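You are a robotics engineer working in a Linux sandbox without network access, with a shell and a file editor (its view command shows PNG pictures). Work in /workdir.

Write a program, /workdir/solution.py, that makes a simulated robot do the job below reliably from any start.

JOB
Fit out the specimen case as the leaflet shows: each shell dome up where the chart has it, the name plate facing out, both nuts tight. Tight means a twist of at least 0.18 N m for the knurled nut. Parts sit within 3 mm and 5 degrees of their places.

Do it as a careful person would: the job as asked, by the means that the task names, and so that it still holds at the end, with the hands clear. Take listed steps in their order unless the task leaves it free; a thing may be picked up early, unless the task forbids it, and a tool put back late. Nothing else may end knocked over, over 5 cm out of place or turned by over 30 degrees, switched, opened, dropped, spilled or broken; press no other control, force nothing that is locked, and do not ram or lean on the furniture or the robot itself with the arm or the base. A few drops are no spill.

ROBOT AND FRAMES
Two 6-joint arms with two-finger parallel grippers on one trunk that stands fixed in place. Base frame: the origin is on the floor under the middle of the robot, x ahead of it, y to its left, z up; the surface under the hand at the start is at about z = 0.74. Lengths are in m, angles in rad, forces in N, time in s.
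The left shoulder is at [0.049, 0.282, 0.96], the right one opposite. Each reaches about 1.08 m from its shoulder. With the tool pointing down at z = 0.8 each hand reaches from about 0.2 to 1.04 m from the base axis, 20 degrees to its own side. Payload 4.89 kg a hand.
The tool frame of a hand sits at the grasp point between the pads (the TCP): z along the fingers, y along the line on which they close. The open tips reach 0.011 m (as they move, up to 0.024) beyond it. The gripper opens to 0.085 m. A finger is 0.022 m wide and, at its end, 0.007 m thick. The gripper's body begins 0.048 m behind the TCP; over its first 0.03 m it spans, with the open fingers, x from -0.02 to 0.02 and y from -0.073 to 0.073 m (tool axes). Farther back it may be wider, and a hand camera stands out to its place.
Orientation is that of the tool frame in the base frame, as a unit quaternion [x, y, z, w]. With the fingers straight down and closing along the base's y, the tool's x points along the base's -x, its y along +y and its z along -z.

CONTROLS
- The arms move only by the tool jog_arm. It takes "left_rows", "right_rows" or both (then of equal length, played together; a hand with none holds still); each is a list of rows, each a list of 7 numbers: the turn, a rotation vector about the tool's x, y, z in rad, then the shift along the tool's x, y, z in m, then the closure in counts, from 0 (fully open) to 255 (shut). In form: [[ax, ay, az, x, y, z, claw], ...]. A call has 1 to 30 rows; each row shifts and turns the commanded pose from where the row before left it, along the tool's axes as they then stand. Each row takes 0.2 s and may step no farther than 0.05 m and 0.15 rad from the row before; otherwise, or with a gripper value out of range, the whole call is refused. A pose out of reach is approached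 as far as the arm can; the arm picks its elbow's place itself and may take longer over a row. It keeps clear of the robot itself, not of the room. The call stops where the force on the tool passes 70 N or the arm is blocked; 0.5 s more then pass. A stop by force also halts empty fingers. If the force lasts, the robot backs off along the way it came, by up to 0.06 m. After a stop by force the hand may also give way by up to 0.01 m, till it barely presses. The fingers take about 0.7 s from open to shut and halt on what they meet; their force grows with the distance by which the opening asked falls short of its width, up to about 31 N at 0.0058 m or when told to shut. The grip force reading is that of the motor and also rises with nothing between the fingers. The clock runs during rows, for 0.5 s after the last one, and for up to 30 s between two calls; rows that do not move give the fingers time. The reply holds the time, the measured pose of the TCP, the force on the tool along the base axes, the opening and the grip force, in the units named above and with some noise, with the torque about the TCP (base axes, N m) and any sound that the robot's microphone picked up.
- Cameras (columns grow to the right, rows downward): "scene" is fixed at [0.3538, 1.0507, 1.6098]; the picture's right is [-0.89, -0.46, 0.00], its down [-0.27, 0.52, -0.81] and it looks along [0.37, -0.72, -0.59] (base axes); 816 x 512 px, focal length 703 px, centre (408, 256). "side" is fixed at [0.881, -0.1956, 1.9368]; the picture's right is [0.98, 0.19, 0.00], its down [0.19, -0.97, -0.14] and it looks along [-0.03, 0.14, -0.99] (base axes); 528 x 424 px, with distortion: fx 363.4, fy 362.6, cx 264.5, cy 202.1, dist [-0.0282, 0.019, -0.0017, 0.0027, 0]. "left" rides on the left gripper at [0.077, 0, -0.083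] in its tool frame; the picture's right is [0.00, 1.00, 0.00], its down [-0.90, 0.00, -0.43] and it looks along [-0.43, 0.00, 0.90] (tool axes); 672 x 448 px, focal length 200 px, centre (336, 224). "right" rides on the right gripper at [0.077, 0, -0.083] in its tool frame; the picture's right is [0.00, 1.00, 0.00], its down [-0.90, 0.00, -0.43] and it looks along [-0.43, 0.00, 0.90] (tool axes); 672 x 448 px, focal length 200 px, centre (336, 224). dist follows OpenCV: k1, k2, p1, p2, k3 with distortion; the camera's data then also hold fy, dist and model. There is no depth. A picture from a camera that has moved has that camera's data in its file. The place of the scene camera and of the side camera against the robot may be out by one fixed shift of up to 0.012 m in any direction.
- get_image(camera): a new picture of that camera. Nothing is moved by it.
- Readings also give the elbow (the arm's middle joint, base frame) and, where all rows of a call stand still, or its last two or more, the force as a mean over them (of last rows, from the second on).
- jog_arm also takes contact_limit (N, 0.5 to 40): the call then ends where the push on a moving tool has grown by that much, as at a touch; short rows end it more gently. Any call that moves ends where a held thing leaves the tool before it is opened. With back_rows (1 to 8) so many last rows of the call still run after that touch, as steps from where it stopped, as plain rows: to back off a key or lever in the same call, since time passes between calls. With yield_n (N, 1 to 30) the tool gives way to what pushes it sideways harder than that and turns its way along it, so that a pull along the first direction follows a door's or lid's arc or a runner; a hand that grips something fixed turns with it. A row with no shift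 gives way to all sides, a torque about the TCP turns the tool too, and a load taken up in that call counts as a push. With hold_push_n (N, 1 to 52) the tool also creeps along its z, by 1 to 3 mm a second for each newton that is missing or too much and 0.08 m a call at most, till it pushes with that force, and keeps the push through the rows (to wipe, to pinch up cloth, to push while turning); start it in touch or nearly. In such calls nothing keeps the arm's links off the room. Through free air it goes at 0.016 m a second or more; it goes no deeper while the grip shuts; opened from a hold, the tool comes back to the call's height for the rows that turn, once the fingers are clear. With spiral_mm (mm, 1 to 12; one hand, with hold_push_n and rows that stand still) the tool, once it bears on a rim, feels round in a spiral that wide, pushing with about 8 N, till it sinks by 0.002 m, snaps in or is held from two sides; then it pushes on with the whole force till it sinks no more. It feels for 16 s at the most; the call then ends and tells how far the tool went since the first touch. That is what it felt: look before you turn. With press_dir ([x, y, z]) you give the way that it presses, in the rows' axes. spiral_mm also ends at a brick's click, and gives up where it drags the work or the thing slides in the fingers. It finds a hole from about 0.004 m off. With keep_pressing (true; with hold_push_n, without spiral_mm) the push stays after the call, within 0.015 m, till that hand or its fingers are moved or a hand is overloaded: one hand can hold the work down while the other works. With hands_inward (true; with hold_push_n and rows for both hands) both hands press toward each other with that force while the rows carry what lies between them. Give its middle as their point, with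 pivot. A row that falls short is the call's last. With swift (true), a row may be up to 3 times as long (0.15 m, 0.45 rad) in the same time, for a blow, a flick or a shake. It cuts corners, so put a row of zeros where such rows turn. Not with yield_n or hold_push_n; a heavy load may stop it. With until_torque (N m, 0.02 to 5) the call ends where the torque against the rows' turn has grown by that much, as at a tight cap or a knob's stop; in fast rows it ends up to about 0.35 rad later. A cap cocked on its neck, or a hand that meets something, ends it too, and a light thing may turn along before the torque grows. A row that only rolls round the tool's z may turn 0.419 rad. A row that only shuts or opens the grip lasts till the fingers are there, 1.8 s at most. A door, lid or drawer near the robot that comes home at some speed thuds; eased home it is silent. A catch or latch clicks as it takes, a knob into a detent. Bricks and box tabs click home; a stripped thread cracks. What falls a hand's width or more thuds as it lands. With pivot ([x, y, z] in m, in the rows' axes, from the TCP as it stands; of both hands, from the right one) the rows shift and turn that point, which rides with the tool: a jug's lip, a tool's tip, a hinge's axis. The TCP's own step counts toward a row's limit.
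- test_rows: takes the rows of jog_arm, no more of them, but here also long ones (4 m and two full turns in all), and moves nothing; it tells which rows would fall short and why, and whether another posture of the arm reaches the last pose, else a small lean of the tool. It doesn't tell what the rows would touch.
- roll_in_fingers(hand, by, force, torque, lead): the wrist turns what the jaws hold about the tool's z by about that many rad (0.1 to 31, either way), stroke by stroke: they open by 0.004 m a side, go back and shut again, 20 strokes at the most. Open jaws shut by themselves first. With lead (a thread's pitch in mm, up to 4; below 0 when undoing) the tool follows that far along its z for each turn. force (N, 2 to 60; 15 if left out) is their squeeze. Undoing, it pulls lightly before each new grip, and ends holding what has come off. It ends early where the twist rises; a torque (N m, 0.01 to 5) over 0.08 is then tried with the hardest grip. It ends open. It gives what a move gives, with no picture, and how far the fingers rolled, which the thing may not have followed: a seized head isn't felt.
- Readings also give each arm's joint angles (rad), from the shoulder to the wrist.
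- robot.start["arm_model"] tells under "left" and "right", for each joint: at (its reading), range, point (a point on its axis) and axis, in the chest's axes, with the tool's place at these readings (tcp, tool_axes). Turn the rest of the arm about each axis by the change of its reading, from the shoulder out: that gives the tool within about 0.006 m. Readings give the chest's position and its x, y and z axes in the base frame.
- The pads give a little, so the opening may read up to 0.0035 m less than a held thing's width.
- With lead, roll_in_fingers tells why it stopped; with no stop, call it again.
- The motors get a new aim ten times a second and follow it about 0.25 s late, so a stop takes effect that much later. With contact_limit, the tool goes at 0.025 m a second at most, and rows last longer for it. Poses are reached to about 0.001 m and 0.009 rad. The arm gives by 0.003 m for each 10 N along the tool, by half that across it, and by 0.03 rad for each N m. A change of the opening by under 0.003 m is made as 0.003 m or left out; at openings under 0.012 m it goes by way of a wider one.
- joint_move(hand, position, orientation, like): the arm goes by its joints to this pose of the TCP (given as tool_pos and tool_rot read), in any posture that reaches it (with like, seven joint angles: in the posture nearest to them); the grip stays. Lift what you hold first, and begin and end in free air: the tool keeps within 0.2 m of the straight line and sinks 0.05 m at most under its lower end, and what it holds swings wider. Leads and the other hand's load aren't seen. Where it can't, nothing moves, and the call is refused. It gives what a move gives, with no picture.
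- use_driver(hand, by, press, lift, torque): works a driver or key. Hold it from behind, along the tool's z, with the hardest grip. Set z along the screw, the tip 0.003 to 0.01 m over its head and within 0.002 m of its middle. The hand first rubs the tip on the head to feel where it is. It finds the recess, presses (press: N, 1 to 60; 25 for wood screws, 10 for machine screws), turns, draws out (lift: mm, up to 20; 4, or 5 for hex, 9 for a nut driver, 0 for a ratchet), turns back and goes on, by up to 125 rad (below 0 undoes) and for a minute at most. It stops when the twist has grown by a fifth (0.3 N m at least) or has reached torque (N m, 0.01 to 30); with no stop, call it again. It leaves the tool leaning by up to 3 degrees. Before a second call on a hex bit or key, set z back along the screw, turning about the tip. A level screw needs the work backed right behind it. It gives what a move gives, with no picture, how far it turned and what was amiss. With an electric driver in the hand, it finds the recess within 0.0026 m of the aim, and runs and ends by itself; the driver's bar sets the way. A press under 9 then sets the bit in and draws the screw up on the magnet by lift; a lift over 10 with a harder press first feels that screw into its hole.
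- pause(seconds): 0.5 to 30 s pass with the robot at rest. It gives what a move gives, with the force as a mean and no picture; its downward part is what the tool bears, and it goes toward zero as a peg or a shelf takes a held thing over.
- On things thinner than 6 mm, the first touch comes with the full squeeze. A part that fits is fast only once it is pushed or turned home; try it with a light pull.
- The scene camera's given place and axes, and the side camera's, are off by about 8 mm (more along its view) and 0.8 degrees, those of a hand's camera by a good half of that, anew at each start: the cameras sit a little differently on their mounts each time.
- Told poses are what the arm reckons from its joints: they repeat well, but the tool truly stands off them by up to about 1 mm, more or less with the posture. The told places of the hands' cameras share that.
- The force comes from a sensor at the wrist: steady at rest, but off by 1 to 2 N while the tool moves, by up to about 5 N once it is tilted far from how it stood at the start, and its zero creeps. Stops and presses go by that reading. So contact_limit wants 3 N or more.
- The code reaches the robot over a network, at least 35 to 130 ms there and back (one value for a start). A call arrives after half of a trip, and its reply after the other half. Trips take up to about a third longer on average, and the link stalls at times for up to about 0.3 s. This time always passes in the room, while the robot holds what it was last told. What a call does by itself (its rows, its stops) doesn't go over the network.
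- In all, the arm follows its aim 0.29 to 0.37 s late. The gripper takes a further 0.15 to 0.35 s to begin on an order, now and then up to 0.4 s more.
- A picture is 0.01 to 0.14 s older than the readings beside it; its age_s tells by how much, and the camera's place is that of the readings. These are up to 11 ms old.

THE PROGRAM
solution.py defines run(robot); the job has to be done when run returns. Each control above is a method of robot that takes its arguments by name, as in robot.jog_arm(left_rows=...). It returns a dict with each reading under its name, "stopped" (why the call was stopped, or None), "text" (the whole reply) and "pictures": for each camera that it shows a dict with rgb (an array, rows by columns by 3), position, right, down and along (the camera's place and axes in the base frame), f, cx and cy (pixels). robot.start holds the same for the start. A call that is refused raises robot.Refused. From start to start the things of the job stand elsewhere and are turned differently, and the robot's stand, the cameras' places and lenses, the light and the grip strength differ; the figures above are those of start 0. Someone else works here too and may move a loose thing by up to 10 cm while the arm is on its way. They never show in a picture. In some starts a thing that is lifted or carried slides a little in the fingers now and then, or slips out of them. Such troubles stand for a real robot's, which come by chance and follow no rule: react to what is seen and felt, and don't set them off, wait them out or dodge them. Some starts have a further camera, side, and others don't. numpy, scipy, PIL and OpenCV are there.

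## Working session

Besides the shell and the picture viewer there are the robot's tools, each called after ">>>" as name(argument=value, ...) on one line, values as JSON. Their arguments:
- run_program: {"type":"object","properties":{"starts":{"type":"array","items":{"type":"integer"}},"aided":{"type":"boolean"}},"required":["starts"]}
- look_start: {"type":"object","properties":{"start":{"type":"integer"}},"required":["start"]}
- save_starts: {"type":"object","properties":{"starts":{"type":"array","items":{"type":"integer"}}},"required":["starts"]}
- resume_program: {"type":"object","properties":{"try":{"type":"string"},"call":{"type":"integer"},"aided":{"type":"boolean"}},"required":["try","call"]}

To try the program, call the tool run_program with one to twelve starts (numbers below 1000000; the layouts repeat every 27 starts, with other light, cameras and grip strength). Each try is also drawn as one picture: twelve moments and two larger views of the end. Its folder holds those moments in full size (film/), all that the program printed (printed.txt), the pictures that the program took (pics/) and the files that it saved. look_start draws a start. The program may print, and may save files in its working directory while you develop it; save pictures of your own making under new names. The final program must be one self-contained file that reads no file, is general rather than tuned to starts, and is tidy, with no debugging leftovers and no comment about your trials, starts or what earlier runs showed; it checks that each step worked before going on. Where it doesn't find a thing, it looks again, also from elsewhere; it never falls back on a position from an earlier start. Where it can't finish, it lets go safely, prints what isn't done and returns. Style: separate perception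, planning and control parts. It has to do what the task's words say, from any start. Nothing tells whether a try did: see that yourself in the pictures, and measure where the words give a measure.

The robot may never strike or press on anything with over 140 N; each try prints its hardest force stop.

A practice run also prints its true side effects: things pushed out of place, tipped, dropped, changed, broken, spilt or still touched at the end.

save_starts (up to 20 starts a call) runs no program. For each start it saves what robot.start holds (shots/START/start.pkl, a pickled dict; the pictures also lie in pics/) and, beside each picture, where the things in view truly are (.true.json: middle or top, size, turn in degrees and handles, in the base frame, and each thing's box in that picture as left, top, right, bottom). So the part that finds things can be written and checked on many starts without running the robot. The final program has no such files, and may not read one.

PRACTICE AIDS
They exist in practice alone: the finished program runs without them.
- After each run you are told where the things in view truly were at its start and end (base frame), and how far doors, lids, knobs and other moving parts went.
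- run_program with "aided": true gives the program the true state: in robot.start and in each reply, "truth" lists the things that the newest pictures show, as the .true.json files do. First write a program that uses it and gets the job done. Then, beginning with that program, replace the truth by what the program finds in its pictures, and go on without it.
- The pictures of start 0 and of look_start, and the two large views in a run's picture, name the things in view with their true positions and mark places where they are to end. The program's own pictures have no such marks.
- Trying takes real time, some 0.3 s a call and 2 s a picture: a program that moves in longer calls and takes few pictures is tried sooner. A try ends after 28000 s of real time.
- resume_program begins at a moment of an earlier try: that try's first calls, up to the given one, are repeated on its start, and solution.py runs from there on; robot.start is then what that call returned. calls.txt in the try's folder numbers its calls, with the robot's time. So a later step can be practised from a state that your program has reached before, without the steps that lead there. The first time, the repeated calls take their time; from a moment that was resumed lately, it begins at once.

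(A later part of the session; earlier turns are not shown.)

```bash
cd /workdir/dev; cat src/g_job.py
```

```text
# ======================================================================================
# The job
# ======================================================================================

NEAR_TABLE = np.array([0.02, 0.02, 0.001, 0.003, 0.003, 0.1])
LID_IN_FINGERS = np.array([0.003, 0.003, 0.003, 0.03, 0.02, 0.03])
LOOKOUTS = {"left": ((0.88, 0.2, 0.92), (0.86, 0.45, 0.95), (0.74, 0.36, 0.92), (0.9, -0.02, 0.98)),
            "right": ((0.74, -0.1, 0.93), (0.88, -0.28, 0.95), (0.74, -0.3, 0.93), (0.9, 0.08, 0.98))}
LID_SLIDES = steps_within((0, 6 * MM, 6 * MM, 6 * DEG, 0, 9 * DEG), (1, 7, 7, 9, 1, 37))


class Job:
    def __init__(self, robot):
        self.left, self.right = Hand(robot, "left"), Hand(robot, "right")
        self.case = self.case_start = self.work = self.lid = self.rack = None
        self.strips, self.in_rack, self.seated, self.empty_places = [], [], [], []
        self.pieces, self.felt, self.accepted, self.on_studs = {}, {}, {}, {}
        self.searched, self.fallen = set(), set()

    # ---- Shared steps

    def park(self, hand):
        pose = tool_pose(0.56, 0.5 * SIDES[hand.side], 0.98)
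        if distance(hand.aim, pose) > 0.01:
            hand.opening = OPEN
            hand.travel(pose)

    def take_turn(self, hand):
        """Gets the other hand out of the way."""
        self.park(self.left if hand is self.right else self.right)
        return hand

    def look_from(self, hand, pose):
        hand.opening = OPEN
        hand.travel(pulled_in(hand.side, pose))
        return hand.look()

    def refit(self, body, view, others=()):
        """Finds the case or the lid again: near where it was, unless it clearly matches better farther off."""
        start, body.freedom, fits = body.pose, NEAR_TABLE, []
        pattern, name = (CASE_PATTERN, "case") if body is self.case else (LID_PATTERN, "lid")
        for wide in (False, True):
            if wide:
                yaws = yaw_of(start) + np.arange(-20, 20.1, 1.5) * DEG
                body.pose, _ = slide_pattern(pattern, [view], Grid.around(start, 0.33, 2 * MM), yaws, (), start[2, 3])
            fit([body, *others], [view], (6, 4, 2.5, 1.5, 1.5))
            note("refit", name, wide, ps(body.pose), body.support, body.seen, "moved", distance(start, body.pose) / MM)
            if body.seen > 40 and body.support > (0.45 if distance(start, body.pose) < 3 * MM else 0.72):
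                fits.append((body.support - 0.08 * wide, at_height(levelled(body.pose), start[2, 3])))
                if body.support > 0.78:
                    break
        body.pose = max(fits, key=itemgetter(0))[1] if fits else start
        if not fits:
            raise Trouble(f"the {name} is not where it was")

    def see_case(self, hand):
        over = shifted(self.case.pose, (0, 0.1 * SIDES[hand.side], 0))
        self.refit(self.case, self.look_from(hand, look_pose(hand.side, over, 0.2)))

    def find_again(self, body):
        """Finds a strip or the lid that has left its place or the fingers. Returns its uppermost face."""
        self.see_case(self.right)
        for doubt, height in ((0.035, 0.175), (0.07, 0.22)):
            views = [self.look_from(self.right, look_pose("right", shifted(body.pose, (dx, dy, 0)), height + dz))
                     for dx, dy, dz in ((0, 0, 0.025), (0, 0.09, 0), (0, -0.09, 0), (-0.07, 0, 0))]
            face, merit, pose = find_fallen(body, doubt, views, self.in_rack + self.seated)
            note("fallen", FACES[body.shape].index(face), merit, ps(pose), "tilt", turn_vector(levelled(pose)[:3, :3].T @ pose[:3, :3]) / DEG, "from", ps(body.pose))
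            if merit > (0.25 if body is self.lid else 0.42):
                break
        else:
            raise Trouble("a part that is not in its place wasn't found")
        if body is not self.lid and face is FACES[body.shape][0]:
            pose = levelled(pose) if body.shape is PLATE else squared(levelled(pose), 0)
        body.pose = pose @ inverse(face.frame)
        return face

    def fixtures(self):
        return [Body(CASE_BULK, self.case.pose), Body(LID_BULK, self.lid.pose), Body(RACK_BULK, self.rack)]

    def obstacles(self, but=None):
        return ([Body(CASE_BULK, self.case.pose), Body(STUDS_BULK, self.case.pose), Body(LID_RELIEF, self.lid.pose),
                 Body(RACK_BULK, self.rack), *self.in_rack]
                + [body for piece, body in self.pieces.items() if piece is not but])

    def in_case(self, pose):
        return lies_over(pose, self.fixtures()[0])

    def on_ground(self, pose):
        """The level pose on what lies below this one."""
        heights = np.array([TABLE + CASE_FLOOR, self.lid.pose[2, 3] + GLASS_TOP, TABLE + RACK_TOP])
        under = [lies_over(pose, body) for body in self.fixtures()]
        return at_height(levelled(pose), heights[under].max(initial=TABLE))

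    # ---- Getting to know the table

    def find_case(self):
        for x, y in ((0.82, -0.08), (0.74, -0.2), (0.8, 0.06), (0.8, -0.35)):
            view = self.look_from(self.right, tool_pose(x, y, 0.98))
            pose, score = find_pattern(CASE_PATTERN, [view], -90 * DEG)
            note("search", ps(pose), score)
            if score > 0.5:
                return pose, view
        raise Trouble("the case wasn't found")

    def calibrated(self, views, rough):
        case = calibrate(views, rough)
        note("camera", ms(views[0].camera), case.support, ps(case.pose))
        if case.support < 0.75:
            raise Trouble("a camera could not be calibrated")
        return case

    def survey(self):
        self.take_turn(self.right)
        rough, first = self.find_case()
        x, y = rough[:2, 3]
        stations = ((-0.11, -0.32, 0.97, 0), (-0.12, -0.05, 0.89, 0),
                    (-0.13, -0.06, 0.92, -80), (-0.13, 0.02, 0.92, 80))
        views = [first] + [self.look_from(self.right, tool_pose(x + dx, y + dy, z, yaw * DEG))
                           for dx, dy, z, yaw in stations]
        self.case = self.calibrated(views, rough)
        if not holder_shows(views, self.case.pose):
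            self.case.pose = self.case.pose @ flat(0, 0, np.pi)

        self.lid = Body(LID, find_pattern(LID_PATTERN, views[:1], -90 * DEG, [self.case])[0], ON_TABLE)
        self.refit(self.lid, views[0])
        self.case_start, self.work = self.case.pose, self.lid.pose
        self.rack, score = find_pattern(RACK_PATTERN, views[:3], 0, [self.case])
        note("case", ps(self.case.pose), "rack", ps(self.rack), score)
        if score < 0.5:
            raise Trouble("the rack wasn't found")
        self.strips = ([Body(LONG_DIVIDER, self.rack @ RACK_LONG, ON_TABLE / 5)]
                       + [Body(SHORT_DIVIDER, self.rack @ pose, ON_TABLE / 5) for pose in RACK_SHORTS]
                       + [Body(PLATE, self.rack @ RACK_PLATE, ON_TABLE / 5)])
        self.in_rack = list(self.strips)
        fit(self.in_rack, views[:2], (2.5, 2, 1.5))

        self.take_turn(self.left)
        stations = ((-0.12, 0.12, 0.9, 0), (-0.14, 0.12, 0.92, -80), (-0.14, 0.14, 0.92, 70), (-0.11, 0.26, 0.96, 0))
        self.calibrated([self.look_from(self.left, tool_pose(x + dx, y + dy, z, yaw * DEG))
                         for dx, dy, z, yaw in stations], self.case.pose)

    # ---- The lid and the case change places, so that the hands can work upright on the case

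    def grip_knob(self, target):
        """Grips the lid such that the hand can bring it to the target."""
        hand = self.take_turn(self.right)
        height = self.lid.pose[2, 3] - TABLE
        if min(abs(height), abs(height - CASE_TOP)) > 2 * MM:
            self.find_again(self.lid)
        else:
            self.refit(self.lid, self.look_from(hand, look_pose("right", self.lid.pose, 0.19 + height)))
        grip = first_in_reach("right", knob_grips(), [self.lid.pose, target], 0.05)
        if grip is None:
            raise Trouble("the lid is out of reach")
        hand.opening = 0.04
        hand.travel(raised(self.lid.pose @ grip, 0.025), CLEAR_Z + 0.02)
        if hand.touch(self.lid.pose @ grip) > 4 * MM:
            raise Trouble("the fingers met the lid from above")
        hand.grasp(self.lid, 19 * MM, 26 * MM)
        return hand

    def drag_case(self, target):
        hand, start = self.left, squared(self.case.pose)
        grip = first_in_reach("left", wall_grips(), [start, target], 0.03)
        if grip is None:
            raise Trouble("the case is out of reach")
        hand.opening = 0.03
        hand.travel(raised(start @ grip, 0.03))
        if hand.touch(start @ grip) < 3 * MM:
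            with suppress(Trouble):
                hand.grasp(self.case, 7 * MM, 15 * MM)
                hand.move(target @ grip, step=0.01, contact_limit=12)
            hand.set_opening(0.03)
            self.case.pose = at_height(levelled(self.case.pose), TABLE)
        hand.rise(0.04)

    def bring_case_near(self):
        hand = self.grip_knob(squared(self.case_start))
        aside = hand.tool_at(shifted(self.work, (0.02, -0.22, 0.066)))
        hand.carry(aside)
        for attempt in range(4):
            self.see_case(self.left)
            hand.set_opening(0)
            hand.check_hold()
            if distance(self.case.pose, self.work) < 0.015:
                break
            if attempt == 3:
                raise Trouble("the case could not be drawn near")
            self.drag_case(self.work)
        self.park(self.left)
        parking = lid_parking(self.case_start, self.case.pose)
        note("work", ps(self.work), "case", ps(self.case.pose), "parking", ps(parking))
        hand.carry(raised(hand.tool_at(parking), 0.008))
        hand.touch(raised(hand.tool_at(parking), -0.004), 3)
        hand.set_opening(0.04)
        hand.rise(0.03)
        self.lid.pose = parking

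    def recalibrate(self, hand):
        """Sharpens the calibration with pictures from close by."""
        self.take_turn(hand)
        side = SIDES[hand.side]
        stations = np.array([(0.08, 0.2, 0), (0.04, 0.16, -85), (-0.06, 0.17, 0), (0, 0.16, 85)]) * (side, 1, side)
        views = [self.look_from(hand, look_pose(hand.side, shifted(self.case.pose, (0, dy, 0)), height, yaw * DEG))
                 for dy, height, yaw in stations]
        self.refit(self.case, views[0])
        case = Body(CASE, self.case.pose, ON_TABLE)
        fit([case], views, (3, 2, 1.5, 1.5), remount=True)
        note("camera", ms(hand.camera), case.support, ps(case.pose))
        self.case.pose = (case if case.support > 0.75 else self.calibrated(views, self.case.pose)).pose

    # ---- Dividers and name plate

    def grip_strip(self, hand, strip, grip):
        """Takes a standing strip by its faces."""
        tool = first_in_reach(hand.side, swayed(grip), [strip.pose], 0.03)
        if tool is None:
            raise Trouble("a part is out of reach")
        hand.opening = 0.018
        hand.travel(raised(strip.pose @ tool, 0.022))
        if hand.touch(strip.pose @ tool, step=0.004) > 2 * MM:
            raise Trouble("the fingers met a part from above")
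        hand.grasp(strip, 2.5 * MM, 6.5 * MM)
        hand.load_is_at(hand.pose @ inverse(grip))

    def take_by_edges(self, strip, face):
        hand, width = self.right, strip.shape.boxes[0, 1, 2]
        hand.opening = width + 0.012
        for tool, settled in edge_grips(strip, face, self.obstacles()):
            hand.travel(tool @ flat(0, 0, 0, -0.055))
            short = hand.touch(tool @ flat(0, 0, 0, 0.001), 3)
            note("edges", short / MM)
            if short < 4 * MM:
                hand.rise(0.0004)
                strip.pose = settled
                hand.grasp(strip, width - 4 * MM, width + 3 * MM)
                return
        self.draw_aside(strip, face)
        raise Trouble("the fingers found no room beside a fallen part")

    def draw_aside(self, strip, face):
        """Drags a lying strip with the fingertips."""
        hand, shift = self.right, roomiest_shift(strip, self.obstacles())
        tool = squared(levelled(strip.pose @ face.frame), 0) @ grip_at(0, 0, 0, 0, 0, 0.006)
        hand.opening = 0.006
        hand.travel(raised(tool, 0.055))
        if hand.touch(raised(tool, -0.008), 4) < 0.014:
            hand.move(shifted(hand.aim, shift), step=0.003, hold_push_n=5)
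            strip.pose = shifted(strip.pose, shift)

    def take_lying(self, strip, face, seat):
        """The right hand lifts a lying strip by its edges and tilts it; the left takes it over by its faces."""
        right, left = self.right, self.left
        if strip.shape is not PLATE:
            front = FACES[strip.shape][1]
            strip.pose, face = strip.pose @ face.frame @ inverse(front.frame), front
        grips = [face_grip(strip, OFF_CENTRE + 0.02 * lean, yaw_of(face.frame), lean) for lean in LEANS]
        grip = first_in_reach("left", grips, [self.case.pose @ seat], 0.05)
        if grip is None:
            raise Trouble("the place for a fallen part is out of reach")
        self.take_by_edges(strip, face)
        right.carry(right.tool_at(HAND_OVER @ inverse(face.frame)))
        left.opening = 0.018
        left.travel(strip.pose @ grip @ flat(0, 0, 0, -0.04))
        left.touch(strip.pose @ grip, step=0.004)
        left.grasp(strip, 2.5 * MM, 10 * MM)
        right.set_opening(right.gap + 0.01)
        right.go(right.aim @ flat(0, 0, 0, -0.04))
        left.load_is_at(left.pose @ inverse(grip))
        return self.take_turn(left)

    def take_strip(self, strip, seat):
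        """Returns the hand that holds the strip by its faces."""
        hand, grip = self.take_turn(self.right), face_grip(strip, GRIP_PLACES[strip.shape][0])
        if strip in self.in_rack:
            view = self.look_from(hand, look_pose("right", strip.pose @ flat(-0.03, 0), 0.175, yaw_of(strip.pose)))
            fit(self.in_rack, [view], (3, 2, 1.5, 1.5))
            note("rack fit", ps(strip.pose), strip.support)
        undisturbed = strip in self.in_rack and strip.support > 0.55
        self.in_rack = [other for other in self.in_rack if other is not strip]
        if not undisturbed:
            self.fallen.add(strip)
            face = self.find_again(strip)
            if face is not FACES[strip.shape][0]:
                return self.take_lying(strip, face, seat)
            grip = roomiest_grip(strip, self.obstacles())
        self.grip_strip(hand, strip, grip)
        hand.rise(0.015, 0.008)
        return hand

    def reject_inverted(self, hand):
        self.carry_off(hand, 25 * DEG)
        self.set_down(hand)
        raise Trouble("a divider was upside down, and was laid on its side")

    def line_up(self, hand, seat, tolerance, landmark=None):
        """Corrects the hand until a picture shows its load in line with the seat, a pose in the case."""
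        for _ in range(4):
            hand.check_hold()
            part, view = hand.load, hand.look()
            part.pose = view.tool @ hand.in_hand
            if part is self.lid:
                hunt(part, view, LID_SLIDES, KNOB_MIDDLE)
< truncated lines 304-581 >
...    self.take_piece(hand, piece)
                self.set_aside(hand, piece, putter)
        raise Trouble(f"the {piece.name} could not be brought within reach")

    def take_shell(self, hand, shell):
        (self.take_from_cell if self.in_case(self.pieces[shell].pose) else self.take_piece)(hand, shell)

    def inspect(self, shell):
        """Looks at a shell on the open table from several sides. Returns its pose with its tilt."""
        place = self.pieces[shell].pose
        views = [self.look_from(self.left, look_pose("left", shifted(place, (dx, dy, 0)), 0.165))
                 for dx, dy in ((0, 0), (-0.02, 0.11), (-0.1, 0), (-0.02, -0.11))]
        pose = shell_attitude(views, shell, place)
        note("INSPECTED", shell.name, SPY[0].n, ps(place))
        note("attitude", shell.name, ps(pose), "tilt", tilt_of(pose) / DEG, self.true(shell, pose))
        return pose

    def turn_over(self, shell, grip):
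        """Takes a shell by its rim with a leaning hand, and lets it go with the hand laid over the other way."""
        hand = self.left
        hand.opening = shell.length * MM + 0.01
        hand.travel(raised(grip, 0.035))
        if hand.touch(grip, 3) > 5 * MM:
            raise Trouble(f"the hand met something beside the {shell.name}")
        hand.rise(0.001)
        hand.grasp(self.pieces[shell], 0.7 * shell.height * MM, OPEN)
        end = laying_pose(hand.pose, self.obstacles(shell))
        upright = [tool_pose(*pose[:2, 3], TABLE + 0.075, tool_yaw(pose)) for pose in (grip, end)]
        hand.carry(raised(end, 0.03), [raised(hand.aim, 0.03), *upright, raised(end, 0.045)])
        hand.touch(end, 3)
        note("laid", (hand.aim - end)[2, 3] / MM, hand.gap / MM)
        hand.check_hold()
        hand.set_opening(hand.gap + 0.02)
        hand.go(hand.aim @ flat(0.01, 0, 0, -0.04), raised(end, 0.06), raised(upright[1], 0.015), step=0.02)

    def right_shell(self, shell):
        """Sees to it that a shell that fell lies dome up on the table."""
        for _ in range(10):
            hand, _ = self.fetch(shell, flat(0.7, 0.5))
            grip, obstacles = None, self.obstacles(shell)
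            if hand is self.left and clearance(self.pieces[shell].pose[None, :3, 3], obstacles)[0] > 0.04:
                pose = self.inspect(shell)
                if pose[2, 2] > 0.5:
                    self.fallen.remove(shell)
                    return
                grip = turning_grip(shell, pose, obstacles)
            if grip is not None:
                self.turn_over(shell, grip)
                continue
            self.take_shell(hand, shell)
            if hand.load:
                self.set_aside(hand, shell, self.left, 0.15)
        raise Trouble(f"the {shell.name} could not be turned dome up")

    def tool_in_cell(self, hand, shell, slide):
        """The fingers open across an oblong shell; for a round one, along a diagonal or as they stand in the cell."""
        place, yaw = self.case.pose @ cell_seat(shell.name), tool_yaw(hand.aim)
        if shell.oblong:
            yaw += wrap(tool_yaw(hand.tool_at(place)) - yaw, np.pi)
        elif not slide:
            diagonals = wrap(yaw_of(self.case.pose) + np.array([DIAGONAL, -DIAGONAL]), np.pi)
            yaw = diagonals[abs(diagonals - yaw).argmin()]
        return tool_for(place, hand.in_hand, yaw if abs(yaw) < 110 * DEG else wrap(yaw, np.pi))

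    def put_in_cell(self, hand, shell):
        slide = distance(hand.load.pose, self.case.pose @ cell_seat(shell.name)) < 0.025
        if slide:
            hand.rise(0.001)
            hand.touch(at_height(self.tool_in_cell(hand, shell, slide), hand.aim[2, 3]), 4)
        else:
            above = CASE_TOP - CASE_FLOOR + 0.008
            over = raised(self.tool_in_cell(hand, shell, slide), above)
            self.carry_piece(hand, shell, over, lane_to(over, hand.aim, self.case.pose))
            self.refit(self.case, hand.look(), self.seated)
            hand.go(raised(self.tool_in_cell(hand, shell, slide), above - 0.004))
        self.put_down(hand, self.tool_in_cell(hand, shell, slide), (3.4 if shell.oblong else 4.5) * MM)

    def place_shell(self, shell, allowance):
        """The allowance, a share of the job's tolerance, grows with each correction. Two sightings are averaged."""
        seat = cell_seat(shell.name)
        if shell in self.fallen:
            self.right_shell(shell)
        for leniency in (0, 0, 0.1, 0.2, 0.4, 0.8):
            hand, putter = self.fetch(shell, self.case.pose @ seat)
            pose = self.pieces[shell].pose
            off = misplacement(shell, pose, self.case.pose @ seat)
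            if shell in self.accepted:
                off = (off + self.accepted.pop(shell)) / 2
            if off < allowance + leniency:
                self.accepted[shell] = off
                if off > 1:
                    print(f"The {shell.name} lies a little off its place.")
                return
            self.take_shell(hand, shell)
            if not hand.load:
                continue
            if hand is putter and (not shell.oblong or hand.gap < (shell.width + 1.5) * MM):
                self.put_in_cell(hand, shell)
            else:
                self.set_aside(hand, shell, putter)
        raise Trouble(f"the {shell.name} didn't come to its place")

    # ---- Lid and nuts

    def fit_lid(self):
        seat = inverse(self.case.pose) @ squared(self.case.pose @ SEAT_LID)
        hand = self.grip_knob(self.case.pose @ seat)
        hand.go(pulled_in("right", raised(hand.aim, 0.02)), step=0.01)
        self.lid.freedom = LID_IN_FINGERS
        for radius in (2.2 * MM, 3 * MM, 3 * MM):
            hand.carry(raised(hand.tool_at(self.case.pose @ seat), STUD_TOP - CASE_TOP + 0.006))
            self.line_up(hand, seat, 0.7 * MM)
            hand.touch(raised(hand.aim, TABLE + STUD_TOP - 0.0015 - self.lid.pose[2, 3]), 3, 0.001)
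            hand.go(*spiral(hand.aim, radius, 3 * MM))
            hand.touch(raised(hand.aim, -0.02), 8)
            hand.check_hold()
            note("lid", ps(inverse(self.case.pose @ seat) @ self.lid.pose))
            if self.lid.pose[2, 3] < TABLE + CASE_TOP + 2.5 * MM:
                hand.set_opening(0.04)
                hand.rise(0.03)
                self.lid.pose, self.case.shape = self.case.pose @ seat, SHUT_CASE
                return
        raise Trouble("the lid didn't go down over the studs")

    def follow_case(self, view):
        """Finds the shut case again, and its lid with it."""
        self.refit(self.case, view)
        self.lid.pose = squared(self.case.pose @ SEAT_LID)

    def nut_seat(self, nut):
        return sorted(SEAT_NUTS, key=lambda seat: -(self.case.pose @ seat)[1, 3])[NUTS.index(nut)]

    def start_nut(self, nut):
        """Sets a nut on its stud, and keeps hold of it."""
        seat = self.nut_seat(nut)
        hand, _ = self.fetch(nut, self.case.pose @ seat)
        self.take_piece(hand, nut)
        above = at_height(seat, STUD_TOP + 0.006)
        over = raised(tool_for(self.case.pose @ above, hand.in_hand, 0), 0.01)
        self.carry_piece(hand, nut, over, lane_to(over, hand.aim, self.case.pose))
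        self.follow_case(hand.look())
        hand.go(tool_for(self.case.pose @ above, hand.in_hand, 0))
        hand.touch(raised(hand.aim, -0.015), 3, 0.001)
        for radius in (2 * MM, 3.5 * MM, 3.5 * MM, None):
            hand.check_hold()
            note("nut", ps(inverse(self.case.pose @ seat) @ hand.load.pose))
            sunk = TABLE + STUD_TOP - hand.load.pose[2, 3]
            if sunk > 3.5 * MM:
                return hand
            if not radius or sunk < -1.3 * MM:
                break
            hand.go(*spiral(hand.aim, radius, 1.5 * MM))
            hand.touch(raised(hand.aim, -0.009), 3, 0.001)
        self.set_aside(hand, nut, hand)
        raise Trouble("a nut didn't go onto its stud")

    def regrip_nut(self, nut):
        seat = self.nut_seat(nut)
        hand = self.take_turn(self.hands_for(self.case.pose @ seat, self.case.pose @ seat)[1])
        self.follow_case(self.look_from(hand, look_pose(hand.side, self.case.pose @ seat, 0.2)))
        self.pieces[nut].pose = raised(self.case.pose @ seat, self.on_studs[nut])
        grip = flat(*self.pieces[nut].pose[:2, 3], 0, self.pieces[nut].pose[2, 3]) @ grip_at(0, 0, 2 * MM, 0, 0, 0.026)
        hand.opening = 0.038
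        hand.travel(raised(grip, 0.025))
        hand.touch(grip)
        hand.grasp(self.pieces[nut], 20 * MM, 30 * MM)
        return hand

    def fit_nut(self, nut):
        hand = self.regrip_nut(nut) if nut in self.on_studs else self.start_nut(nut)
        self.on_studs[nut], torque = 0.0, nut_torque(hand.squeeze)
        tight = any(hand.screw(31, 1.0, torque) for _ in range(4))
        hand.unwind()
        if torque < MOST_TORQUE:
            hand.set_opening(0)
            hand.move(hand.aim @ flat(0, 0, 0.3), step=0.005, until_torque=MOST_TORQUE)
            hand.set_opening(0.036)
        probe = self.case.pose @ self.nut_seat(nut) @ grip_at(0, 0, NUT_HEIGHT, -yaw_of(self.case.pose), 0, 0.015)
        hand.rise(0.025)
        hand.set_opening(0.015)
        proud = self.on_studs[nut] = hand.touch(raised(probe, -0.006), 3) - 6 * MM
        hand.rise(0.03)
        note("proud", proud / MM, tight)
        if proud < -4 * MM:
            del self.on_studs[nut], self.pieces[nut]
            raise Trouble("a nut is not on its stud")
        if proud > 2.5 * MM or not tight:
            raise Trouble("a nut is not tight on the lid")

    def slide_case(self, place):
        """Slides the shut case by the knob of its lid."""
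        target = squared(place @ SEAT_LID)
        hand = self.grip_knob(target)
        before = self.lid.pose
        hand.move(hand.tool_at(target), step=0.005, contact_limit=15)
        hand.set_opening(0.04)
        hand.rise(0.03)
        self.lid.pose = at_height(levelled(self.lid.pose), target[2, 3])
        self.case.pose = self.lid.pose @ inverse(before) @ self.case.pose

    def bring_studs_near(self):
        place = studs_in_reach(self.case.pose, [self.pieces[nut] for nut in NUTS if nut in self.pieces])
        note("studs", ps(self.case.pose), ps(place))
        if distance(place, self.case.pose) > MM:
            self.slide_case(place)
            self.follow_case(self.look_from(self.right, look_pose("right", self.case.pose, 0.24)))

    # ---- The whole job

    def carry_off(self, hand, sway=0.0):
        """Takes a hand's load over a free part of the table; a strip stays within the right hand's reach."""
        self.take_turn(hand)
        obstacles, options = [body for body in self.obstacles() if body is not hand.load], []
        sides = {hand.side, "right"} if hand.load in self.strips else {hand.side}
        for yaw in (tool_yaw(hand.aim), 0, 45 * DEG, -45 * DEG):
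            tool = tool_pose(0, 0, TABLE + 0.075, yaw) @ nudge((0, 0, 0, sway, 0, 0))
            extent = apply(tool @ hand.in_hand, np.linspace(*hand.load.shape.boxes[0], 9))
            spot = (*free_spot(sides, hand.aim, obstacles, 0.06, extent)[:2, 3], 0)
            options.append((min(clearance(extent + spot, obstacles).min(), 0.045), shifted(tool, spot)))
        hand.carry(max(options, key=itemgetter(0))[1])

    def set_down(self, hand):
        hand.touch(raised(hand.aim, -0.08), 3)
        hand.set_opening(hand.gap + 0.006)

    def let_go(self):
        """Sets down what a hand still holds, and draws both hands back."""
        for hand in sorted((self.left, self.right), key=lambda hand: hand.pinching):
            if hand.opening == 0:
                hand.set_opening(0)
            if hand.load not in (None, self.case, self.lid):
                with suppress(Trouble):
                    self.carry_off(hand)
            if hand.pinching:
                self.set_down(hand)
            elif hand.opening == 0:
                self.fallen |= {piece for piece, body in self.pieces.items() if body is hand.last_load
                                and (body.pose - self.on_ground(body.pose))[2, 3] > 0.012}
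            back = hand.aim @ flat(0, 0, 0, -0.03 * (hand.aim[2, 3] < 0.9))
            hand.move(*(pulled_in(hand.side, at_height(back, max(z, back[2, 3]))) for z in (0, CLEAR_Z)))

    def attempt(self, name, step, *arguments):
        try:
            step(*arguments)
        except (Trouble, ValueError) as trouble:
            print(f"{name}: {trouble}")
            note(traceback.format_exc() if isinstance(trouble, ValueError) else None)
            self.let_go()
            return False
        note(self.checkpoint(name))
        return True

    def finish(self, steps):
        """Tries each step, and comes back to those that failed. Returns the names of those that stay undone."""
        for _ in range(3):
            steps = [step for step in steps if not (self.attempt(*step) or self.attempt(*step))]
        return [step[0] for step in steps]

    def stages(self):
        """The stages of the job in their order, each as a function that lists its steps."""
        def shells(what, allowance):
            return [(f"{what} {shell.name}", self.place_shell, shell, allowance)
                    for shell in filling_order(self.case.pose, self.pieces)]

        return {
            "finding the things": lambda: [("survey", self.survey)],
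            "bringing the case within reach": lambda: [("case", self.bring_case_near)],
            "calibrating": lambda: [("left camera", self.recalibrate, self.left),
                                    ("right camera", self.recalibrate, self.right)],
            "finding the loose things": lambda: [("search for the nuts", self.search, NUTS),
                                                 ("search for the shells", self.search, list(SHELLS.values()))],
            "the long divider": lambda: [("long divider", self.fit_long)],
            **{f"short divider {k + 1}": lambda k=k: [(f"short divider {k + 1}", self.fit_short, k)] for k in range(4)},
            "the shells": lambda: shells("placing the", 0.82),
            "the name plate": lambda: [("name plate", self.fit_plate)],
            "checking the shells": lambda: shells("checking the", 1.0),
            "the lid": lambda: [("lid", self.fit_lid)],
            "bringing the studs within reach": lambda: [("studs", self.bring_studs_near)],
            "the nuts": lambda: [(nut.name, self.fit_nut, nut) for nut in NUTS],
            "putting the case back": lambda: [("finished case", self.slide_case, self.case_start)]}


def run(robot):
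    job = Job(robot)
    stages = job.stages()
    for number, steps in enumerate(stages.values()):
        undone = job.finish(steps())
        if undone:
            print(f"Not done: {', '.join(undone)}. Not begun: {', '.join(list(stages)[number + 1:]) or 'nothing'}.")
            break
    else:
        print("The case is fitted out.")
    job.finish([(f"parking the {hand.side} hand", job.park, hand) for hand in (job.left, job.right)])
```

```bash
cd /workdir/dev; sed -n 296,590p src/g_job.py
```

```text
    def line_up(self, hand, seat, tolerance, landmark=None):
        """Corrects the hand until a picture shows its load in line with the seat, a pose in the case."""
        for _ in range(4):
            hand.check_hold()
            part, view = hand.load, hand.look()
            part.pose = view.tool @ hand.in_hand
            if part is self.lid:
                hunt(part, view, LID_SLIDES, KNOB_MIDDLE)
            self.refit(self.case, view, [part, *self.seated])
            if part is not self.lid:
                part.pose = strip_in_fingers(view, part, landmark)
            if part.shape is LONG_DIVIDER and part in self.fallen and not notches_show(view, part):
                self.reject_inverted(hand)
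            hand.in_hand, place = inverse(view.tool) @ part.pose, self.case.pose @ seat
            off = inverse(place) @ part.pose
            note("part", ps(off), part.support, part.seen, "grip", ps(inverse(hand.in_hand)), "tilt", turn_vector(off[:3, :3])[:2] / DEG)
            if abs(off[:2, 3]).max() < tolerance and abs(yaw_of(off)) < tolerance / 0.12:
                return
            hand.go(at_height(place, 0) @ inverse(at_height(levelled(part.pose), 0)) @ view.tool)

    def rest_on_walls(self, hand, force):
        """Presses the strip that the hand holds on the walls below, which sets it level in the fingers."""
        if not hand.touch(raised(hand.aim, -0.032), force):
            raise Trouble("a part didn't come to rest on the walls")
        hand.load_is_at(at_height(levelled(hand.pose @ hand.in_hand), TABLE + CASE_TOP))

    def seat_divider(self, hand, seat, landmark):
        """Rubs a divider into its slots."""
        rim, beside = CASE_TOP - CASE_FLOOR, seat @ flat(0, 9 * MM)
        hand.carry(raised(hand.tool_at(self.case.pose @ beside), rim + 0.012))
        divider = hand.load
        divider.freedom = np.zeros(6)
        self.line_up(hand, beside, 1.5 * MM, landmark)
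        self.rest_on_walls(hand, 6)
        above = raised(hand.tool_at(self.case.pose @ seat), rim + 0.004)
        hand.go(raised(hand.aim, 0.004), above, step=0.005)
        self.line_up(hand, seat, 0.7 * MM, landmark)
        hand.rise(-0.0055, 0.003)
        for _ in range(3):
            hand.go(*spiral(hand.aim, 2.2 * MM, 3 * MM))
            hand.touch(at_height(hand.aim, above[2, 3] - rim - 0.008), 8, 0.004)
            hand.check_hold()
            proud = divider.pose[2, 3] - TABLE - CASE_FLOOR
            note("left", proud / MM, "grip", ps(inverse(self.case.pose @ seat) @ hand.pose))
            if proud < 4 * MM:
                hand.set_opening(0.016)
                hand.rise(0.04)
                self.seated.append(Body(divider.shape, self.case.pose @ seat))
                return
            if proud > 18 * MM:
                break
        if abs(proud - DIVIDER_HEIGHT / 2) < 4 * MM and divider.shape is SHORT_DIVIDER:
            self.reject_inverted(hand)
        raise Trouble("a divider didn't go down into its slots")

    def fit_long(self):
        seat = inverse(self.case.pose) @ squared(self.case.pose @ SEAT_LONG, 90 * DEG)
        self.seat_divider(self.take_strip(self.strips[0], seat), seat, -94 * MM)

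    def fit_short(self, number):
        seat = sorted(SEAT_SHORTS, key=lambda seat: -(self.case.pose @ seat)[1, 3])[number]
        seat = inverse(self.case.pose) @ squared(self.case.pose @ seat, 0)
        self.seat_divider(self.take_strip(self.strips[1 + number], seat), seat, -72.5 * MM)

    def insert_plate(self, hand):
        """One corner goes down the wall into the holder and on to its end; the other follows, and the plate drops."""
        over_wall = hand.tool_at(self.case.pose @ OVER_FRONT_WALL)
        x = (inverse(self.case.pose) @ hand.load.pose)[0, 3]
        if hand is self.right and abs(x) > 0.2:
            self.carry_piece(hand, None, over_wall, [shifted(over_wall, np.sign(x) * 0.22 * self.case.pose[:3, 0])])
        else:
            hand.carry(over_wall)
        self.refit(self.case, hand.look(), self.seated)
        hand.go(hand.tool_at(self.case.pose @ OVER_FRONT_WALL))
        self.rest_on_walls(hand, 0.5 * hand.squeeze)

        def corner_at(x, y, z, lean=6 * DEG):
            return hand.tool_at(self.case.pose @ plate_by_corner(x * MM, y * MM, z * MM, lean))

        hand.go(raised(hand.aim, 0.003), corner_at(24.5, -85, 41), corner_at(24.5, -85, 28), step=0.005)
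        hand.go(corner_at(24.5, -80.2, 28), step=0.002)
        short = hand.touch(corner_at(24.5, -80.2, 21.5), 6, 0.0015)
        note("corner in", short / MM)
        if short > 1.5 * MM:
            hand.go(corner_at(24.5, -85, 28), corner_at(24.5, -85, 45), step=0.005)
            return False
        for _ in range(3):
            end = 36.7 - hand.touch(corner_at(36, -80.2, 21.5), 3, 0.001) / MM
            if end > 30.2:
                break
        note("end", end)
        hand.go(corner_at(end, -80.5, 21.5, 0), step=0.001)
        hand.touch(corner_at(end, -80.8, 14, 0), 4, 0.001)
        hand.check_hold()
        note("plate", ps(inverse(self.case.pose @ SEAT_PLATE) @ hand.load.pose))
        hand.rise(0.001)
        hand.set_opening(0.015)
        return True

    def fit_plate(self):
        plate = self.strips[5]
        hand = self.take_strip(plate, SEAT_PLATE)
        for _ in range(4):
            if not self.insert_plate(hand):
                continue
            probe = self.case.pose @ SEAT_PLATE @ grip_at(0, 9 * MM, PLATE_HEIGHT, 0, 0, 0.015)
            hand.go(raised(hand.aim, 0.018), raised(probe, 0.022))
            proud = hand.touch(raised(probe, -0.004), 5) - 4 * MM
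            hand.rise(0.03)
            note("proud", proud / MM)
            if proud < -3 * MM:
                raise Trouble("the name plate is not in its holder")
            if proud < 2.5 * MM:
                return
            plate.pose = raised(self.case.pose @ SEAT_PLATE, proud)
            self.grip_strip(hand, plate, grip_at(0, 0, max(31.5 * MM - proud, 17.5 * MM), 0, 0, 4 * MM))
        raise Trouble("the name plate didn't go into its holder")

    # ---- Shells and nuts

    def loose(self, pieces):
        return [piece for piece in pieces if piece not in self.pieces or not self.in_case(self.pieces[piece].pose)]

    def overview(self, hand, wide):
        """Pictures of the table on a hand's side; a wide overview takes in the middle too."""
        y, side = (self.case.pose if hand is self.left else self.rack)[1, 3], hand.side
        stations = LOOKOUTS[side] if wide else LOOKOUTS[side][:3]
        return [self.look_from(self.take_turn(hand), tool_pose(x, y + dy, z)) for x, dy, z in stations]

    def search(self, pieces):
        """Maps the loose shells or nuts: the first time from their side of the table, then from all sides."""
        own, other = (self.right, self.left) if pieces is NUTS else (self.left, self.right)
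        wide, strangers = own in self.searched, [body for piece, body in self.pieces.items() if piece not in pieces]
        blank = self.fixtures() + self.in_rack + self.empty_places + strangers
        views = (self.overview(other, wide) if wide else []) + self.overview(own, wide)
        self.searched.add(own)
        found = (dict(zip(self.loose(NUTS), find_nuts(views, blank))) if pieces is NUTS
                 else find_shells(views, self.loose(pieces), blank))
        note("found", wide, *(f"{piece.name} {ps(pose)}" for piece, pose in found.items()))
        self.pieces.update({piece: Body(piece.bulk, pose) for piece, pose in found.items()})

    def rummage(self, piece):
        """Looks for a piece in the case and on and about the lid."""
        matches, blank = [], self.backdrop(piece) + list(self.pieces.values()) + self.empty_places
        for body, x in product((self.case, self.lid), (-0.09, 0.09)):
            place = self.on_ground(body.pose @ flat(x, 0))
            view = self.look_from(self.take_turn(self.right), look_pose("right", place, 0.2))
            matches.append(locate_piece(view, piece, place, 0.11, blank))
        pose, score = max(matches, key=itemgetter(1))
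        note("rummage", piece.name, ps(pose), score)
        if score > 0.55:
            self.pieces[piece] = Body(piece.bulk, pose)

    def place_of(self, piece):
        if piece not in self.pieces:
            self.search(NUTS if piece in NUTS else list(SHELLS.values()))
        if piece not in self.pieces:
            self.rummage(piece)
        if piece not in self.pieces:
            self.empty_places = []
            raise Trouble(f"the {piece.name} wasn't found")
        return self.on_ground(self.pieces[piece].pose)

    def backdrop(self, piece):
        """The fitted parts that could be taken for a piece."""
        return [Body(LID_RELIEF, self.lid.pose)] if piece in NUTS else [self.case, *self.seated]

    def sight(self, hand, piece):
        """Finds a piece exactly, from straight above."""
        for _ in range(4):
            rough = self.place_of(piece)
            lean = least_lean(hand.side, rough)
            view = self.look_from(hand, look_pose(hand.side, rough, 0.165 + 0.03 * (lean > 0), 0, lean))
            if piece not in NUTS and self.in_case(rough):
                self.refit(self.case, view, self.seated)
            rims = [rough] + [raised(rough, 0.65 * piece.height * MM)] * (piece in self.fallen)
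            others = [body for other, body in self.pieces.items() if other is not piece]
            for radius, hidden in ((0.02, self.backdrop(piece)), (0.11, self.backdrop(piece) + others)):
                pose, score = max((locate_piece(view, piece, rim, radius, hidden) for rim in rims), key=itemgetter(1))
                note("sight", piece.name, radius, ps(pose), score, "in case", ps(inverse(self.case.pose) @ pose), self.true(piece, pose))
                if score > (0.42 if self.in_case(pose) or piece in self.fallen else 0.5):
                    break
            else:
                break
            self.pieces[piece].pose = self.on_ground(pose)
            if distance(pose, rough) < 0.012:
                return
        self.empty_places = self.empty_places[-1:] + [self.pieces.pop(piece)]
        raise Trouble(f"the {piece.name} is not where it was")

    def feel_down(self, hand, pinch, height):
        """Lowers the open fingers round a piece. Returns how high over the ground they met something."""
        hand.opening = pinch.opening
        tool = raised(pinch.tool, tip_reach(pinch.opening) - tip_reach(pinch.width))
        hand.travel(raised(tool, height))
        short = hand.touch(raised(tool, -0.004), 3) - 0.004
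        note("down", "width", pinch.width / MM, "opening", pinch.opening / MM, "room", pinch.room / MM, "high", short / MM, "yaw", tool_yaw(tool) / DEG)
        return short

    def pick_up(self, hand, piece, pinch):
        """Shuts the fingers, which draw the piece to the middle between them."""
        hand.rise(max(tip_reach(pinch.width) - tip_reach(pinch.opening), 0) + 0.0004)
        across = (pinch.tool[:3, 1] @ (hand.pose - pinch.tool)[:3, 3]) * pinch.tool[:3, 1]
        self.pieces[piece].pose = shifted(pinch.settled, across)
        hand.grasp(self.pieces[piece], 0.7 * piece.height * MM, OPEN)
        note("gap", hand.gap / MM)

    def take_piece(self, hand, piece):
        """Takes a piece that lies in the open. Where the fingers have met something, they don't go again."""
        felt = self.felt.pop(piece, [])
        pinch = table_pinch(hand.side, piece, self.pieces[piece].pose, self.obstacles(piece) + felt, bool(felt))
        if self.feel_down(hand, pinch, 0.045 if felt else 0.03) > 0.005:
            self.felt[piece] = felt + finger_bulks(pinch)
            raise Trouble(f"the fingers met something beside the {piece.name}")
        self.pick_up(hand, piece, pinch)

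    def take_from_cell(self, hand, shell):
        """Takes a shell, or, where a finger finds no room beside it, pushes it toward the middle of its cell."""
        pose = self.pieces[shell].pose
        cell = self.case.pose @ nearest_cell(inverse(self.case.pose) @ pose)
        pinch = cell_pinch(shell, pose, cell)
        if self.feel_down(hand, pinch, 0.036) < 0.0025:
            self.pick_up(hand, shell, pinch)
            return
        hand.rise(0.0004)
        hand.set_opening(np.clip(pinch.opening - 2 * distance(pose, pinch.settled), 0.013, pinch.opening - 0.004))
        hand.set_opening(pinch.opening)
        hand.rise(0.035)

    def carry_piece(self, hand, piece, end, via=()):
        hand.carry(end, low_way(hand.side, [hand.aim, *via, end], hand.in_hand, self.obstacles(piece)))

    def put_down(self, hand, pose, play=4.5 * MM):
        """Lowers the load until it bears, and opens the fingers by that much."""
        hand.touch(raised(pose, -0.004), 3)
        note("put", (hand.aim - pose)[2, 3] / MM + 4, hand.gap / MM)
        hand.check_hold()
        hand.set_opening(hand.gap + play)
        hand.rise(0.035, 0.01)

    def set_aside(self, hand, piece, other, room=0.06):
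        """Puts the piece that a hand holds where the other hand, which may be the same, can take it upright."""
        start = hand.load.pose
        spot = free_spot({hand.side, other.side}, start, self.obstacles(piece), room)
        pose = shifted(hand.pose, spot[:3, 3] - start[:3, 3])
        self.carry_piece(hand, piece, raised(pose, 0.02))
        self.put_down(hand, pose)

    def rake(self, hand, piece, start, end):
        """Draws a far piece over the table toward the robot."""
        hand.opening = RAKE_GAP
        hand.travel(raised(start, 0.03))
        short = hand.touch(raised(start, -0.004), 3)
        note("rake", short / MM, ps(start), ps(end))
        if short > 0.008:
            raise Trouble(f"the fingers met something behind the {piece.name}")
        hand.rise(0.0012)
        way = end[:3, 3] - start[:3, 3]
        short = hand.touch(shifted(hand.aim, way), 6, 0.005)
        self.pieces[piece].pose = shifted(self.pieces[piece].pose, way * (1 - (short + 0.006) / np.linalg.norm(way)))
        hand.go(shifted(hand.aim, -0.012 * way / np.linalg.norm(way)), step=0.005)

    def hands_for(self, start, place):
        """The hand that takes a piece where it lies, and the hand that puts it in its place."""
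        def cost(hands):
            taker, putter = hands
            parked = taker.aim[2, 3] > 0.97
            return (least_lean(taker.side, start) + 9 * least_lean(putter.side, place)
                    + 0.01 * (taker is not putter) + 0.001 * parked)

        return min(product((self.left, self.right), repeat=2), key=cost)

    def fetch(self, piece, place):
        """Sees to it that a piece lies in the case, or where a hand that reaches the place can take it upright."""
        for _ in range(5):
            hand, putter = self.hands_for(self.place_of(piece), place)
            self.sight(self.take_turn(hand), piece)
            pose = self.pieces[piece].pose
            far = least_lean(hand.side, pose) > 0
            if self.in_case(pose) or hand is putter and not far:
                return hand, putter
            lane = far and rake_way(hand.side, piece, pose, self.obstacles(piece))
            if lane:
                self.rake(hand, piece, *lane)
            else:
                self.take_piece(hand, piece)
                self.set_aside(hand, piece, putter)
        raise Trouble(f"the {piece.name} could not be brought within reach")

    def take_shell(self, hand, shell):
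        (self.take_from_cell if self.in_case(self.pieces[shell].pose) else self.take_piece)(hand, shell)

    def inspect(self, shell):
        """Looks at a shell on the open table from several sides. Returns its pose with its tilt."""
        place = self.pieces[shell].pose
```

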